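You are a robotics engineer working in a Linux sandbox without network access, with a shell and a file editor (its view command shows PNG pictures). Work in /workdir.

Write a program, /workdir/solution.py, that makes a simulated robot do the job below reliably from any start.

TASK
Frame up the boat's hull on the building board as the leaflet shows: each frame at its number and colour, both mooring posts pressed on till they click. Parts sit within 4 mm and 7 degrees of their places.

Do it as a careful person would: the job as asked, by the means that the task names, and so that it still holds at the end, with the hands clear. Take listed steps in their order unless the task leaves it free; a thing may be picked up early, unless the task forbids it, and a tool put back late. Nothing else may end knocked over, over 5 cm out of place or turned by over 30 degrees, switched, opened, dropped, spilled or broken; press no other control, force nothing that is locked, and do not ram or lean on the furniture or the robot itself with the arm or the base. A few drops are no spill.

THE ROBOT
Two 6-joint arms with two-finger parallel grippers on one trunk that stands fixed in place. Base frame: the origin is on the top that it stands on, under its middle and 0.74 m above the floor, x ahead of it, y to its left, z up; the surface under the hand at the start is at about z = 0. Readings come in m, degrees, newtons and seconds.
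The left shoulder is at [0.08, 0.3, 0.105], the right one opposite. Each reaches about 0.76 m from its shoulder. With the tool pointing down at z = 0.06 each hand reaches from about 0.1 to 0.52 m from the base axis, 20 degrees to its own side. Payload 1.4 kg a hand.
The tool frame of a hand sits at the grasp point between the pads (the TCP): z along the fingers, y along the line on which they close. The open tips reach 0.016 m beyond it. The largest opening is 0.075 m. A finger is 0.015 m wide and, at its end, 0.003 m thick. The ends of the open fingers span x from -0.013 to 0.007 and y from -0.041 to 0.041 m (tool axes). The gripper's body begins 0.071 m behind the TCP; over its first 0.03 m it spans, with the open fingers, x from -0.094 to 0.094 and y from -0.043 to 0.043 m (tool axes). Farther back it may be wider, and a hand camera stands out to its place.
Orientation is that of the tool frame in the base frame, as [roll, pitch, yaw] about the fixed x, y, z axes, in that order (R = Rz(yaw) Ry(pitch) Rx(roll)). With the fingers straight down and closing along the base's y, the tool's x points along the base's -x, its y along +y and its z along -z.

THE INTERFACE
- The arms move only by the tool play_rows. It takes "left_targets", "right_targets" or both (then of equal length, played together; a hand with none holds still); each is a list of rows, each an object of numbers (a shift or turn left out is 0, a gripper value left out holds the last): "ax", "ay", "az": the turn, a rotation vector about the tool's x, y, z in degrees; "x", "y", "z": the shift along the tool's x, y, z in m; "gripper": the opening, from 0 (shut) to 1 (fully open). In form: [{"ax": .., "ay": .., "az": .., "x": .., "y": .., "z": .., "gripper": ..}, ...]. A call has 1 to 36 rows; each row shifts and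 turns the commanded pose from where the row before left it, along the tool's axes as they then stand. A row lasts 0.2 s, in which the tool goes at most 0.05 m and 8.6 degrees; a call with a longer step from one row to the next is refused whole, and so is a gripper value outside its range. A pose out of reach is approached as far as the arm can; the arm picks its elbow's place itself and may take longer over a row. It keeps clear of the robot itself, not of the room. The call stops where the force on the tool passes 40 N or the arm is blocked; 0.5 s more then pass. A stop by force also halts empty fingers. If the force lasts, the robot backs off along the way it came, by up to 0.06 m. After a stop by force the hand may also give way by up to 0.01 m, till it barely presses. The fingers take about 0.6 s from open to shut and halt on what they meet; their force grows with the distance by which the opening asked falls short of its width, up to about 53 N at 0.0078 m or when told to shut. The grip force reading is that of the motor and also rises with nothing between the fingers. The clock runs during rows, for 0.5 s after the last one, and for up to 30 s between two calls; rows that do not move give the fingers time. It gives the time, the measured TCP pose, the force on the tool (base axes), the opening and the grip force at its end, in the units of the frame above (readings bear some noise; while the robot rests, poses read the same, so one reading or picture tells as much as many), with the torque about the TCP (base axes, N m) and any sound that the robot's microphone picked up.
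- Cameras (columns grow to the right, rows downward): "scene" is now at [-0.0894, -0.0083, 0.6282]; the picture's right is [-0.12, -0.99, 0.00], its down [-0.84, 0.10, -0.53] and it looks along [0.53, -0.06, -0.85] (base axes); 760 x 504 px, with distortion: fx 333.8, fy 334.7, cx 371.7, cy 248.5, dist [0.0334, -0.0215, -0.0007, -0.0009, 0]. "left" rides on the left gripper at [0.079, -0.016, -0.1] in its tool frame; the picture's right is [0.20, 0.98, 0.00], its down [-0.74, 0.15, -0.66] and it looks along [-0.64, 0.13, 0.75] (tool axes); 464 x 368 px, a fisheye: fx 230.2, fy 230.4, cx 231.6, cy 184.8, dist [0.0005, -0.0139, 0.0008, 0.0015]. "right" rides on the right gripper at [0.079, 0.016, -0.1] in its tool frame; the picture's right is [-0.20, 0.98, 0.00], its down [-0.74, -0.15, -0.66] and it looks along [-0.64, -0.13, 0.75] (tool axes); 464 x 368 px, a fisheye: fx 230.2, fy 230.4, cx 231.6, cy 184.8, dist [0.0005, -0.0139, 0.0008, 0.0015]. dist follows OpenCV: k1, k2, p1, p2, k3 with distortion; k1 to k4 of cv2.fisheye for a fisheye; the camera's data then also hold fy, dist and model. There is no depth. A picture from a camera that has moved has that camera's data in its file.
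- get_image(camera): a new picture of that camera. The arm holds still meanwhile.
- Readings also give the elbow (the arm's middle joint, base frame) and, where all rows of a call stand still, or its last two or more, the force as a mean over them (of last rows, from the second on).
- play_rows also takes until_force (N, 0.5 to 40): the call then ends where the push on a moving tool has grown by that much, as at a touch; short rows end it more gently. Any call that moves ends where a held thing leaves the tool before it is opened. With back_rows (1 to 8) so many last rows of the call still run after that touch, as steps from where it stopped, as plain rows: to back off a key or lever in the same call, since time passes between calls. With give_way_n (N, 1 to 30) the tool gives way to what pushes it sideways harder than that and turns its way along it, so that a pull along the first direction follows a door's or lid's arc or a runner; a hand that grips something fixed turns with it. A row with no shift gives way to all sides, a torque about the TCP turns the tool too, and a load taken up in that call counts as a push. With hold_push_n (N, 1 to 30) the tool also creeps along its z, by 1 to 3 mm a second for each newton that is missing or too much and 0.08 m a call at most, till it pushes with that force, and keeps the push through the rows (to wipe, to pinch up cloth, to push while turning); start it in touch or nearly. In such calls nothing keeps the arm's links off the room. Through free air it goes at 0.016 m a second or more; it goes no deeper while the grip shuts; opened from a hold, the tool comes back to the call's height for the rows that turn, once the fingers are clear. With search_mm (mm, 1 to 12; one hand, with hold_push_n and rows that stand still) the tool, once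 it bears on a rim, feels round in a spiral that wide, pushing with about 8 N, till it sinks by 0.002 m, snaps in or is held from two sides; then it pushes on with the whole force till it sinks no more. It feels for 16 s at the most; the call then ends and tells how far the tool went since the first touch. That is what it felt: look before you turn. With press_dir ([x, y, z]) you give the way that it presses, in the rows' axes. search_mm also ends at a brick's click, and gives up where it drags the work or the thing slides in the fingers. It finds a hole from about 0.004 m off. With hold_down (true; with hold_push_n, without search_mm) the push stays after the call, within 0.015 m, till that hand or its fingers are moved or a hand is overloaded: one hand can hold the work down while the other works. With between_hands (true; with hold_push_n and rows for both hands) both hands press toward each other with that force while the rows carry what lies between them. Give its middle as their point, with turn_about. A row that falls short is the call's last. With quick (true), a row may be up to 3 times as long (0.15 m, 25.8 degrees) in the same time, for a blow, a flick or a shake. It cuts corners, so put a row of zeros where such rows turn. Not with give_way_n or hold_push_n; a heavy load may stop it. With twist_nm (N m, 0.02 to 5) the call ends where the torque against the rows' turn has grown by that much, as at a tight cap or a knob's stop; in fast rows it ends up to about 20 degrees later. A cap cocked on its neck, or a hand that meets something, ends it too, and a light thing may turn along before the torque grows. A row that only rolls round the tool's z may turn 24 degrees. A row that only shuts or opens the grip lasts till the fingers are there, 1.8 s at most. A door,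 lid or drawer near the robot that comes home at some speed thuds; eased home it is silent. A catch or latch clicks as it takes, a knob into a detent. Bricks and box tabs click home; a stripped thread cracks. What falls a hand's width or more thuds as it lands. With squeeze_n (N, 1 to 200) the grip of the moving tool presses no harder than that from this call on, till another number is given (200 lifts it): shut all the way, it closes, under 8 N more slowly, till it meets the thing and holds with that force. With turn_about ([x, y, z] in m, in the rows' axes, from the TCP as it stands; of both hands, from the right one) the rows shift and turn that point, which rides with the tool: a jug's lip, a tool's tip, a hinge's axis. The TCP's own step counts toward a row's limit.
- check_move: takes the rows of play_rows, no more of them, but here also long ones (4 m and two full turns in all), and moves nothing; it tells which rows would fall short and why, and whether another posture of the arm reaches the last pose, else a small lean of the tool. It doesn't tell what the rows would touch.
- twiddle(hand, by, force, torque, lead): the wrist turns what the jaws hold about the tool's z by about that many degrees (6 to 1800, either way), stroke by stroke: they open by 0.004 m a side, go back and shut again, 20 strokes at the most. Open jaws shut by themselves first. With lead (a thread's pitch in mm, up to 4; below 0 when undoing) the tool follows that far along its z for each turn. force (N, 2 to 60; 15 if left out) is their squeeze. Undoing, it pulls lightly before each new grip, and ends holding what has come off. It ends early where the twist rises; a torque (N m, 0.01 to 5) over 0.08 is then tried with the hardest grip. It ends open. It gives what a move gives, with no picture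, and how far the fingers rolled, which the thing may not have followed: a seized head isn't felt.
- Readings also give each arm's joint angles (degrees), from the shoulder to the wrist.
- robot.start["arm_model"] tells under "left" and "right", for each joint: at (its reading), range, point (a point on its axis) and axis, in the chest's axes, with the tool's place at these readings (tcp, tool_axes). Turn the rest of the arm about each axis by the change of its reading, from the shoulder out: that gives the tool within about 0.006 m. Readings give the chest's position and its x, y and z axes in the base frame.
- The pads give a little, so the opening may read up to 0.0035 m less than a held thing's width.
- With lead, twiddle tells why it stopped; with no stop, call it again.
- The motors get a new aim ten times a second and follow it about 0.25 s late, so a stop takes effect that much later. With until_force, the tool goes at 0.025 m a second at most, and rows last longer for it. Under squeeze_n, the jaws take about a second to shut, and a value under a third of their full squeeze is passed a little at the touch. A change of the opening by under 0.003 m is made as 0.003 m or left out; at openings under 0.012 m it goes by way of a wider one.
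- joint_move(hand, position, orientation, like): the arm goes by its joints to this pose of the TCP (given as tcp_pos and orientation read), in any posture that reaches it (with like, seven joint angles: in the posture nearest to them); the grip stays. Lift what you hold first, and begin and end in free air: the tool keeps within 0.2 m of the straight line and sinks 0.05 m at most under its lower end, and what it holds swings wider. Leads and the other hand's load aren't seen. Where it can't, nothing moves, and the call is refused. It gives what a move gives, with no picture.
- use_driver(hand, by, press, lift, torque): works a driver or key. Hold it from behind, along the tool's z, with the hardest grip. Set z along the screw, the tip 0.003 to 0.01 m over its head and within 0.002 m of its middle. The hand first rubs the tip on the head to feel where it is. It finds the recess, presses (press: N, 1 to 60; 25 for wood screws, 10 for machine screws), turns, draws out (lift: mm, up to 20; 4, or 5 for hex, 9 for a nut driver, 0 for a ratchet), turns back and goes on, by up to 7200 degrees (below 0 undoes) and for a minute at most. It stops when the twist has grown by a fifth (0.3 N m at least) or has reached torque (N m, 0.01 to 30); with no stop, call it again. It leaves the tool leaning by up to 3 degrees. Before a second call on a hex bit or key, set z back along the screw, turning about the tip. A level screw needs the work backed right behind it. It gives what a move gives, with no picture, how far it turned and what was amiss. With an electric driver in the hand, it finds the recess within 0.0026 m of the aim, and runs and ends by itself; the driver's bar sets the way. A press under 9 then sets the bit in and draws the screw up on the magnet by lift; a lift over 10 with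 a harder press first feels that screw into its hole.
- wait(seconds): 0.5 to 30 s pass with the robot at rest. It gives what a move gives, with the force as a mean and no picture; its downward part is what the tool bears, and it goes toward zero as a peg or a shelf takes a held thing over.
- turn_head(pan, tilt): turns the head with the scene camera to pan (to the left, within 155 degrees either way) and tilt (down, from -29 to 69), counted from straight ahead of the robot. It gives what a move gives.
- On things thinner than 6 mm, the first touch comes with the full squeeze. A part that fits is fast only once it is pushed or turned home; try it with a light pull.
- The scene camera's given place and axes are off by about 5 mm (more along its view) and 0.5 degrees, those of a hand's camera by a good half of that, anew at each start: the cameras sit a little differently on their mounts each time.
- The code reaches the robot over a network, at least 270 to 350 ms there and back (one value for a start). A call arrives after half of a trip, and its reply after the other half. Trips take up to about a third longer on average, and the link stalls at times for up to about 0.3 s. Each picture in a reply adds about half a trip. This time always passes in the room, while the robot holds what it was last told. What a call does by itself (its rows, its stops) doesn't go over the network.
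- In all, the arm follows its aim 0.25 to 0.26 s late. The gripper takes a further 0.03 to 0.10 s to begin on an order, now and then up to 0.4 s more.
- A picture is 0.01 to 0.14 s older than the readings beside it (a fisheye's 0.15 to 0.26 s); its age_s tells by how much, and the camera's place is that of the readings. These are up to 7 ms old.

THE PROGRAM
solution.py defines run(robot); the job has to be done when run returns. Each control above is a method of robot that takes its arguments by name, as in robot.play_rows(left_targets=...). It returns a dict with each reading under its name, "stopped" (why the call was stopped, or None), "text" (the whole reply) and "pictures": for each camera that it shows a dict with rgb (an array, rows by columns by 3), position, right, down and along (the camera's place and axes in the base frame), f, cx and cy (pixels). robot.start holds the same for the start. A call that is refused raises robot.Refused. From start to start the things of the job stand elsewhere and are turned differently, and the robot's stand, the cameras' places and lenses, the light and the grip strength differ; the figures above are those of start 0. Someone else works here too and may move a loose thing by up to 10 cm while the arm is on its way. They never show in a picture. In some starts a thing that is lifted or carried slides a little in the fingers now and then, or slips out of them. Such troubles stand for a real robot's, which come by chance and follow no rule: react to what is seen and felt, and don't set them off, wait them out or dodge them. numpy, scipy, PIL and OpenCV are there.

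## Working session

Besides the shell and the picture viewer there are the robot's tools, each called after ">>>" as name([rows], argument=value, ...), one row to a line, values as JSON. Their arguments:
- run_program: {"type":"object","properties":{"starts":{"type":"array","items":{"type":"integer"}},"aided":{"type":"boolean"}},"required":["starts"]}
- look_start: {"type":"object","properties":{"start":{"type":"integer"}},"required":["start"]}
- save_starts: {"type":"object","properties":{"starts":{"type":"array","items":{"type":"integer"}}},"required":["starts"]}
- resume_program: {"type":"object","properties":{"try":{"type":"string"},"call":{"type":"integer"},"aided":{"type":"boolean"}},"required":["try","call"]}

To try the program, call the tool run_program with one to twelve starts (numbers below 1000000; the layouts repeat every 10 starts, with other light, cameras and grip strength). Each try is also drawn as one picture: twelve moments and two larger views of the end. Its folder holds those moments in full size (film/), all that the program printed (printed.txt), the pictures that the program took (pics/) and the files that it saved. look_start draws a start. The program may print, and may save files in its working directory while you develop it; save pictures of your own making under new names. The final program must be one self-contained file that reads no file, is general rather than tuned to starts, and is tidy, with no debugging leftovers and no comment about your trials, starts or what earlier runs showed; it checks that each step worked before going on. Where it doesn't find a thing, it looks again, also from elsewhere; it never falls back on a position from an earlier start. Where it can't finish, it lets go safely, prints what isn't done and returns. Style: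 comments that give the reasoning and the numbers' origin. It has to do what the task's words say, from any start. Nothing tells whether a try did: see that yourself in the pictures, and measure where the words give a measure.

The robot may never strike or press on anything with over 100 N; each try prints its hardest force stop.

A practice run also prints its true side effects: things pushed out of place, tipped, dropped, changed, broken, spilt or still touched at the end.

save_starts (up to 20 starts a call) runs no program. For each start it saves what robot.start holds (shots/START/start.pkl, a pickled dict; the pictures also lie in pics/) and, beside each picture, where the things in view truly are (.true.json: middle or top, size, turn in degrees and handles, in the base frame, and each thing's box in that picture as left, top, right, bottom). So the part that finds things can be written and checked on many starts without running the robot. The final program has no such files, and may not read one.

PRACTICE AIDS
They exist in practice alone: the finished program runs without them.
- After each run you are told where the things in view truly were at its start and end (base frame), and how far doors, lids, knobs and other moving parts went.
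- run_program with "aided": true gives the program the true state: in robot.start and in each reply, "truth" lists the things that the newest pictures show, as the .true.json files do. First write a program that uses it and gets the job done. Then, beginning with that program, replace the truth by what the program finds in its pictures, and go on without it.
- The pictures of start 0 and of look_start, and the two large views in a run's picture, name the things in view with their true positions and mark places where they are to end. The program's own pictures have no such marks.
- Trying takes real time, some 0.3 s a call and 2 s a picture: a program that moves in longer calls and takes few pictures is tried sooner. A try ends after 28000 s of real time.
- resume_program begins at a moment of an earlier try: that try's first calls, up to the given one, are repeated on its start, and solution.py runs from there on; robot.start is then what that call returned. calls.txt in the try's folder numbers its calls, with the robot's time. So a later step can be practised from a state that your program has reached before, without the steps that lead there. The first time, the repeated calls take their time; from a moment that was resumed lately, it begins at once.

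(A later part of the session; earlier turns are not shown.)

>>> run_program(starts=[30014,31129,32237,33343])

```text
start 30014: the program ran to its end; ended at 1263 s after 640 calls; force stops 0; side effects: none; picture: runs/044_start30014/film.png
truly, at the start (base frame, m): plywood keel middle [0.274, 0.208, 0.049], turned -90.0 degrees; hull frame middle [0.182, -0.176, 0.04], turned -96.0 degrees; hull frame middle [0.228, -0.181, 0.04], turned -96.0 degrees; hull frame middle [0.274, -0.186, 0.04], turned -96.0 degrees; hull frame middle [0.32, -0.191, 0.04], turned -96.0 degrees; hull frame middle [0.278, -0.333, 0.04], turned -87.0 degrees; hull frame middle [0.324, -0.331, 0.04], turned -87.0 degrees; hull frame middle [0.369, -0.329, 0.04], turned -87.0 degrees; hull frame middle [0.415, -0.326, 0.04], turned -87.0 degrees; motor bed middle [0.3, -0.508, 0.016], turned -77.0 degrees; servo bed middle [0.356, -0.45, 0.016], turned -111.0 degrees; ballast saddle middle [0.515, -0.454, 0.012], turned -84.0 degrees; deck stringer middle [0.195, 0.211, 0.023], turned -90.0 degrees; deck stringer middle [0.235, 0.205, 0.023], turned -90.0 degrees; pointed foredeck middle [0.614, -0.318, 0.008], turned -91.0 degrees; rounded afterdeck middle [0.493, 0.331, 0.008], turned -125.0 degrees
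truly, at the end (base frame, m): plywood keel middle [0.489, -0.008, 0.059], turned -90.0 degrees; hull frame middle [0.489, -0.02, 0.054], turned 0.0 degrees; hull frame middle [0.489, 0.141, 0.054], turned 0.0 degrees; hull frame middle [0.489, -0.099, 0.054], turned -180.0 degrees; hull frame middle [0.489, 0.02, 0.054], turned -180.0 degrees; hull frame middle [0.489, 0.101, 0.054], turned 0.0 degrees; hull frame middle [0.489, -0.139, 0.054], turned 0.0 degrees; hull frame middle [0.489, 0.061, 0.054], turned 0.0 degrees; hull frame middle [0.489, -0.059, 0.054], turned 0.0 degrees; motor bed middle [0.489, 0.002, 0.062], turned 90.0 degrees; servo bed middle [0.489, 0.041, 0.061], turned 90.0 degrees; ballast saddle middle [0.489, -0.039, 0.058], turned 90.0 degrees; deck stringer middle [0.513, 0.0, 0.079], turned -90.0 degrees; deck stringer middle [0.465, 0.0, 0.079], turned -90.0 degrees; pointed foredeck middle [0.49, -0.153, 0.092], turned -91.0 degrees; rounded afterdeck middle [0.489, 0.146, 0.092], turned -90.0 degrees
The hull is framed up and both posts have clicked.

start 31129: the program ran to its end; ended at 1281 s after 624 calls; force stops 0; side effects: none; picture: runs/044_start31129/film.png
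truly, at the start (base frame, m): plywood keel middle [0.257, 0.219, 0.049], turned -78.0 degrees; hull frame middle [0.152, -0.141, 0.04], turned -103.0 degrees; hull frame middle [0.197, -0.152, 0.04], turned -103.0 degrees; hull frame middle [0.241, -0.162, 0.04], turned -103.0 degrees; hull frame middle [0.286, -0.173, 0.04], turned -103.0 degrees; hull frame middle [0.187, -0.345, 0.04], turned -87.0 degrees; hull frame middle [0.233, -0.343, 0.04], turned -87.0 degrees; hull frame middle [0.278, -0.341, 0.04], turned -87.0 degrees; hull frame middle [0.324, -0.339, 0.04], turned -87.0 degrees; motor bed middle [0.34, -0.478, 0.016], turned -60.0 degrees; servo bed middle [0.417, -0.413, 0.016], turned -112.0 degrees; ballast saddle middle [0.458, -0.479, 0.012], turned -94.0 degrees; deck stringer middle [0.179, 0.206, 0.023], turned -78.0 degrees; deck stringer middle [0.22, 0.208, 0.023], turned -78.0 degrees; pointed foredeck middle [0.506, -0.311, 0.008], turned -80.0 degrees; rounded afterdeck middle [0.528, 0.299, 0.008], turned -119.0 degrees
truly, at the end (base frame, m): plywood keel middle [0.489, -0.008, 0.059], turned -90.0 degrees; hull frame middle [0.489, -0.02, 0.054], turned 0.0 degrees; hull frame middle [0.489, 0.14, 0.054], turned 0.0 degrees; hull frame middle [0.489, -0.1, 0.054], turned -179.0 degrees; hull frame middle [0.489, 0.02, 0.054], turned 0.0 degrees; hull frame middle [0.489, 0.1, 0.054], turned 0.0 degrees; hull frame middle [0.489, -0.14, 0.054], turned 1.0 degrees; hull frame middle [0.489, 0.06, 0.054], turned 0.0 degrees; hull frame middle [0.489, -0.06, 0.054], turned 0.0 degrees; motor bed middle [0.489, 0.0, 0.062], turned 90.0 degrees; servo bed middle [0.489, 0.042, 0.061], turned -90.0 degrees; ballast saddle middle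 [0.489, -0.039, 0.058], turned 90.0 degrees; deck stringer middle [0.513, 0.0, 0.079], turned -90.0 degrees; deck stringer middle [0.465, 0.0, 0.079], turned -90.0 degrees; pointed foredeck middle [0.489, -0.153, 0.092], turned -91.0 degrees; rounded afterdeck middle [0.489, 0.145, 0.092], turned -90.0 degrees
Trouble: the first post is not where it was seen.
The hull is framed up and both posts have clicked.

start 32237: the program ran to its end; ended at 1190 s after 587 calls; force stops 0; side effects: none; picture: runs/044_start32237/film.png
truly, at the start (base frame, m): plywood keel middle [0.289, 0.205, 0.049], turned -100.0 degrees; hull frame middle [0.166, -0.201, 0.04], turned -120.0 degrees; hull frame middle [0.206, -0.224, 0.04], turned -120.0 degrees; hull frame middle [0.246, -0.246, 0.04], turned -120.0 degrees; hull frame middle [0.286, -0.269, 0.04], turned -120.0 degrees; hull frame middle [0.158, -0.41, 0.04], turned -87.0 degrees; hull frame middle [0.204, -0.408, 0.04], turned -87.0 degrees; hull frame middle [0.25, -0.406, 0.04], turned -87.0 degrees; hull frame middle [0.296, -0.404, 0.04], turned -87.0 degrees; motor bed middle [0.146, -0.493, 0.016], turned -82.0 degrees; servo bed middle [0.305, -0.516, 0.016], turned -118.0 degrees; ballast saddle middle [0.44, -0.47, 0.012], turned -101.0 degrees; deck stringer middle [0.212, 0.222, 0.023], turned -100.0 degrees; deck stringer middle [0.25, 0.209, 0.023], turned -100.0 degrees; pointed foredeck middle [0.413, -0.365, 0.008], turned -85.0 degrees; rounded afterdeck middle [0.463, 0.271, 0.008], turned -55.0 degrees
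truly, at the end (base frame, m): plywood keel middle [0.439, -0.059, 0.059], turned -90.0 degrees; hull frame middle [0.439, -0.071, 0.054], turned 0.0 degrees; hull frame middle [0.439, 0.089, 0.054], turned -2.0 degrees; hull frame middle [0.439, -0.151, 0.054], turned -180.0 degrees; hull frame middle [0.439, -0.031, 0.054], turned 180.0 degrees; hull frame middle [0.439, 0.049, 0.054], turned 0.0 degrees; hull frame middle [0.439, -0.191, 0.054], turned -1.0 degrees; hull frame middle [0.439, 0.009, 0.054], turned 0.0 degrees; hull frame middle [0.439, -0.111, 0.054], turned 0.0 degrees; motor bed middle [0.439, -0.052, 0.062], turned 90.0 degrees; servo bed middle [0.439, -0.01, 0.061], turned 90.0 degrees; ballast saddle middle [0.439, -0.092, 0.058], turned 90.0 degrees; deck stringer middle [0.463, -0.052, 0.079], turned -90.0 degrees; deck stringer middle [0.415, -0.05, 0.079], turned -90.0 degrees; pointed foredeck middle [0.439, -0.204, 0.092], turned -91.0 degrees; rounded afterdeck middle [0.439, 0.094, 0.092], turned -89.0 degrees
Trouble: the ballast saddle slipped out of the fingers.
Trouble: the ballast saddle is not where it was seen.
The hull is framed up and both posts have clicked.

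start 33343: the program ran to its end; ended at 1257 s after 604 calls; force stops 0; side effects: none; picture: runs/044_start33343/film.png
truly, at the start (base frame, m): plywood keel middle [0.339, 0.197, 0.049], turned -89.0 degrees; hull frame middle [0.235, -0.214, 0.04], turned -84.0 degrees; hull frame middle [0.281, -0.209, 0.04], turned -84.0 degrees; hull frame middle [0.327, -0.204, 0.04], turned -84.0 degrees; hull frame middle [0.373, -0.2, 0.04], turned -84.0 degrees; hull frame middle [0.206, -0.336, 0.04], turned -98.0 degrees; hull frame middle [0.252, -0.342, 0.04], turned -98.0 degrees; hull frame middle [0.297, -0.349, 0.04], turned -98.0 degrees; hull frame middle [0.343, -0.355, 0.04], turned -98.0 degrees; motor bed middle [0.355, -0.493, 0.016], turned -119.0 degrees; servo bed middle [0.44, -0.413, 0.016], turned -89.0 degrees; ballast saddle middle [0.435, -0.476, 0.012], turned -124.0 degrees; deck stringer middle [0.259, 0.2, 0.023], turned -89.0 degrees; deck stringer middle [0.3, 0.194, 0.023], turned -89.0 degrees; pointed foredeck middle [0.578, -0.338, 0.008], turned -122.0 degrees; rounded afterdeck middle [0.519, 0.304, 0.008], turned -74.0 degrees
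truly, at the end (base frame, m): plywood keel middle [0.489, -0.008, 0.059], turned -90.0 degrees; hull frame middle [0.489, -0.02, 0.054], turned 180.0 degrees; hull frame middle [0.489, 0.14, 0.054], turned 0.0 degrees; hull frame middle [0.489, -0.1, 0.054], turned -180.0 degrees; hull frame middle [0.489, 0.02, 0.054], turned 180.0 degrees; hull frame middle [0.489, 0.1, 0.054], turned -1.0 degrees; hull frame middle [0.489, -0.14, 0.054], turned 0.0 degrees; hull frame middle [0.489, 0.06, 0.054], turned 0.0 degrees; hull frame middle [0.489, -0.06, 0.054], turned 0.0 degrees; motor bed middle [0.489, 0.0, 0.062], turned 90.0 degrees; servo bed middle [0.489, 0.04, 0.061], turned 90.0 degrees; ballast saddle middle [0.489, -0.04, 0.058], turned -90.0 degrees; deck stringer middle [0.513, 0.001, 0.079], turned -90.0 degrees; deck stringer middle [0.465, -0.001, 0.079], turned -90.0 degrees; pointed foredeck middle [0.489, -0.153, 0.092], turned -90.0 degrees; rounded afterdeck middle [0.489, 0.145, 0.092], turned -90.0 degrees
The hull is framed up and both posts have clicked.
```

View /workdir/runs/044_start30014/film.png

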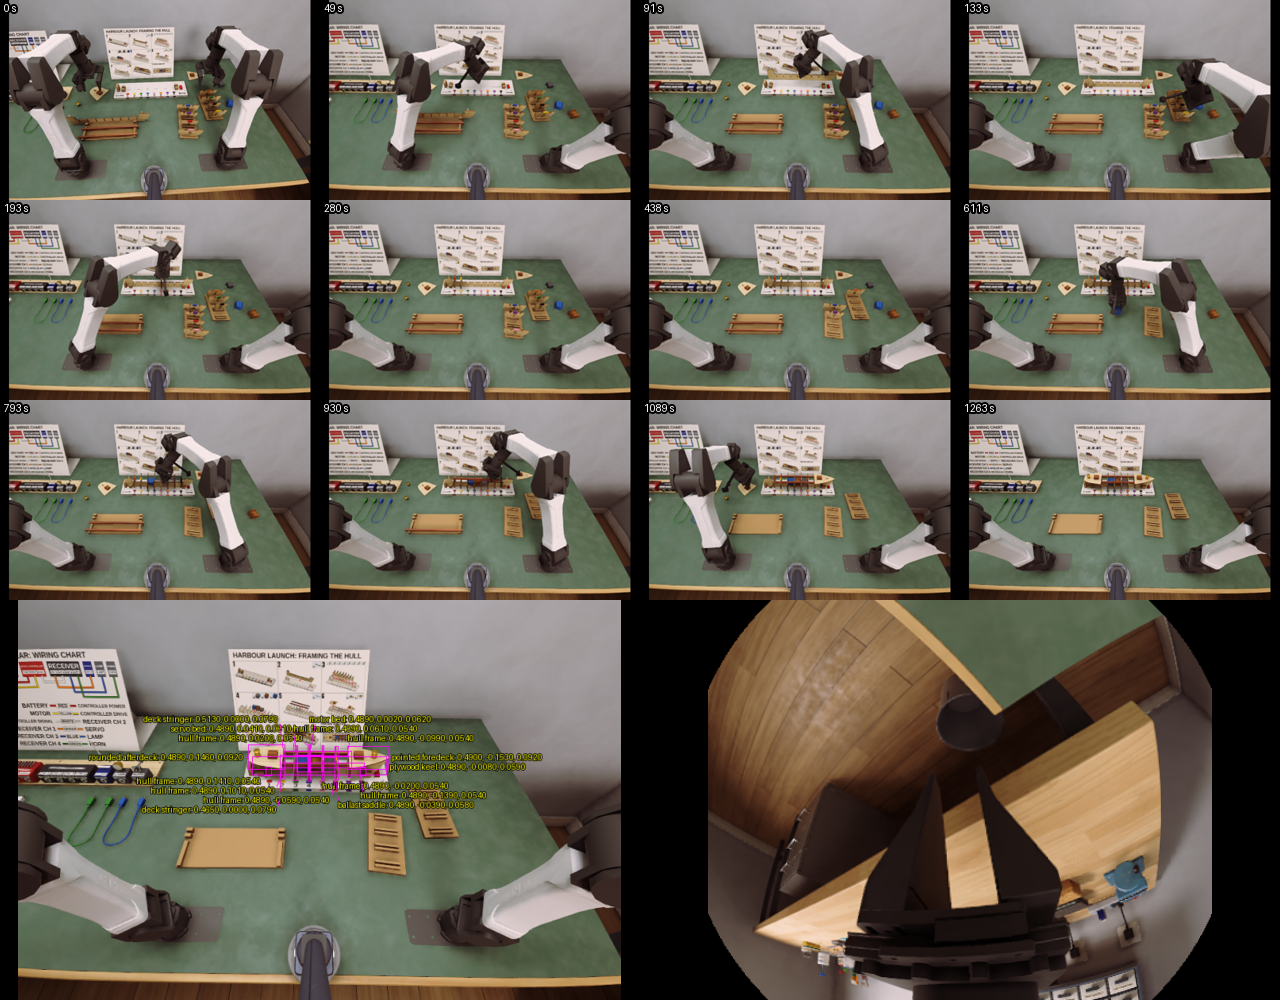

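View /workdir/runs/044_start31129/film.png

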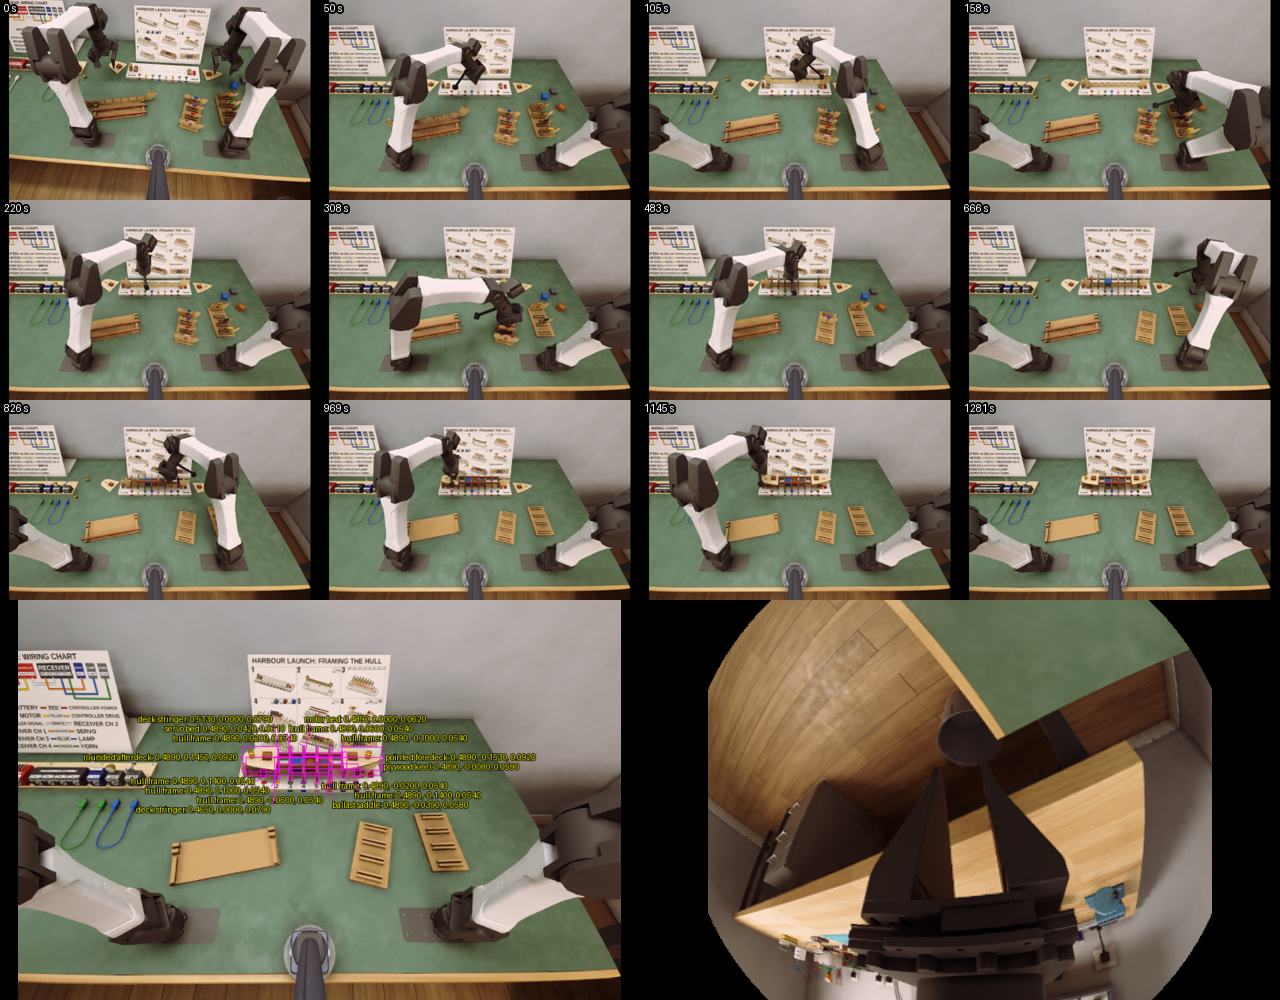

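View /workdir/runs/044_start32237/film.png

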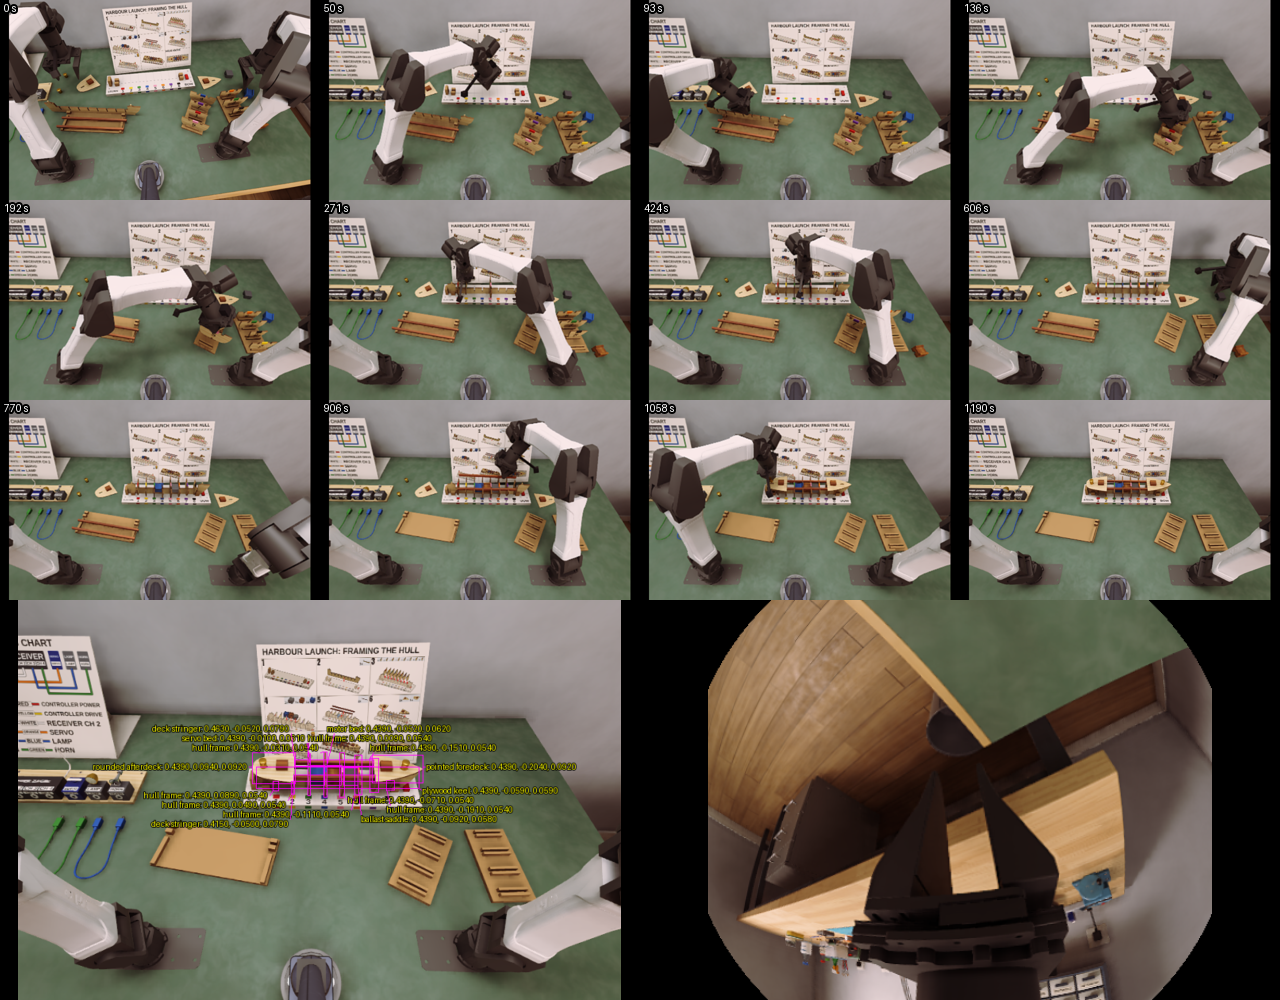

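View /workdir/runs/044_start33343/film.png

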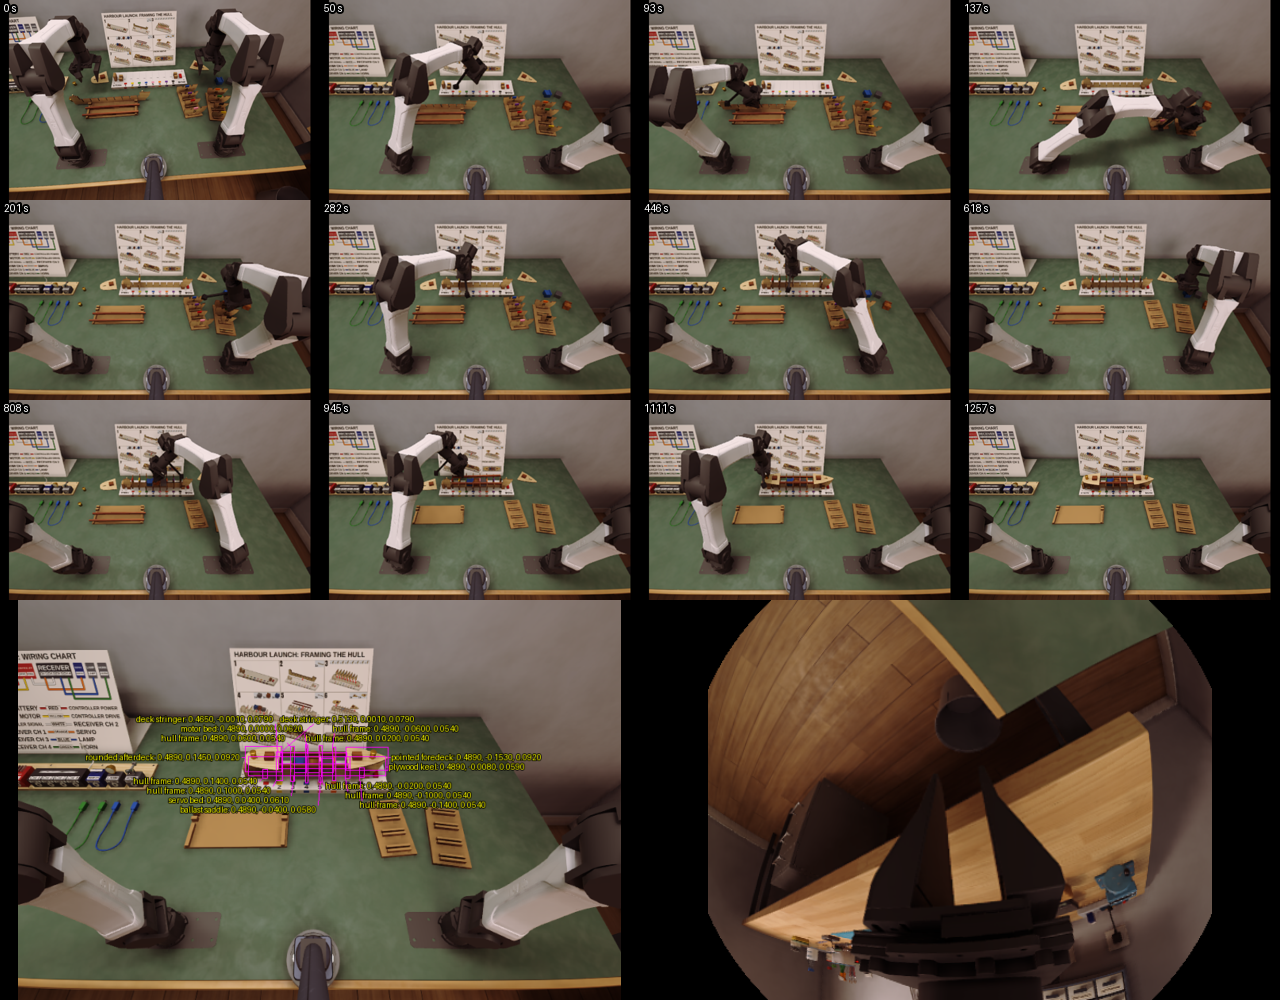

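```bash
cd /workdir; cmp solution.py tmp/final_043.py && echo same; for d in runs/044_*; do echo $d $(grep -ci click $d/calls.txt); done
```

```text
same
runs/044_start30014 0
runs/044_start31129 0
runs/044_start32237 0
runs/044_start33343 0
```

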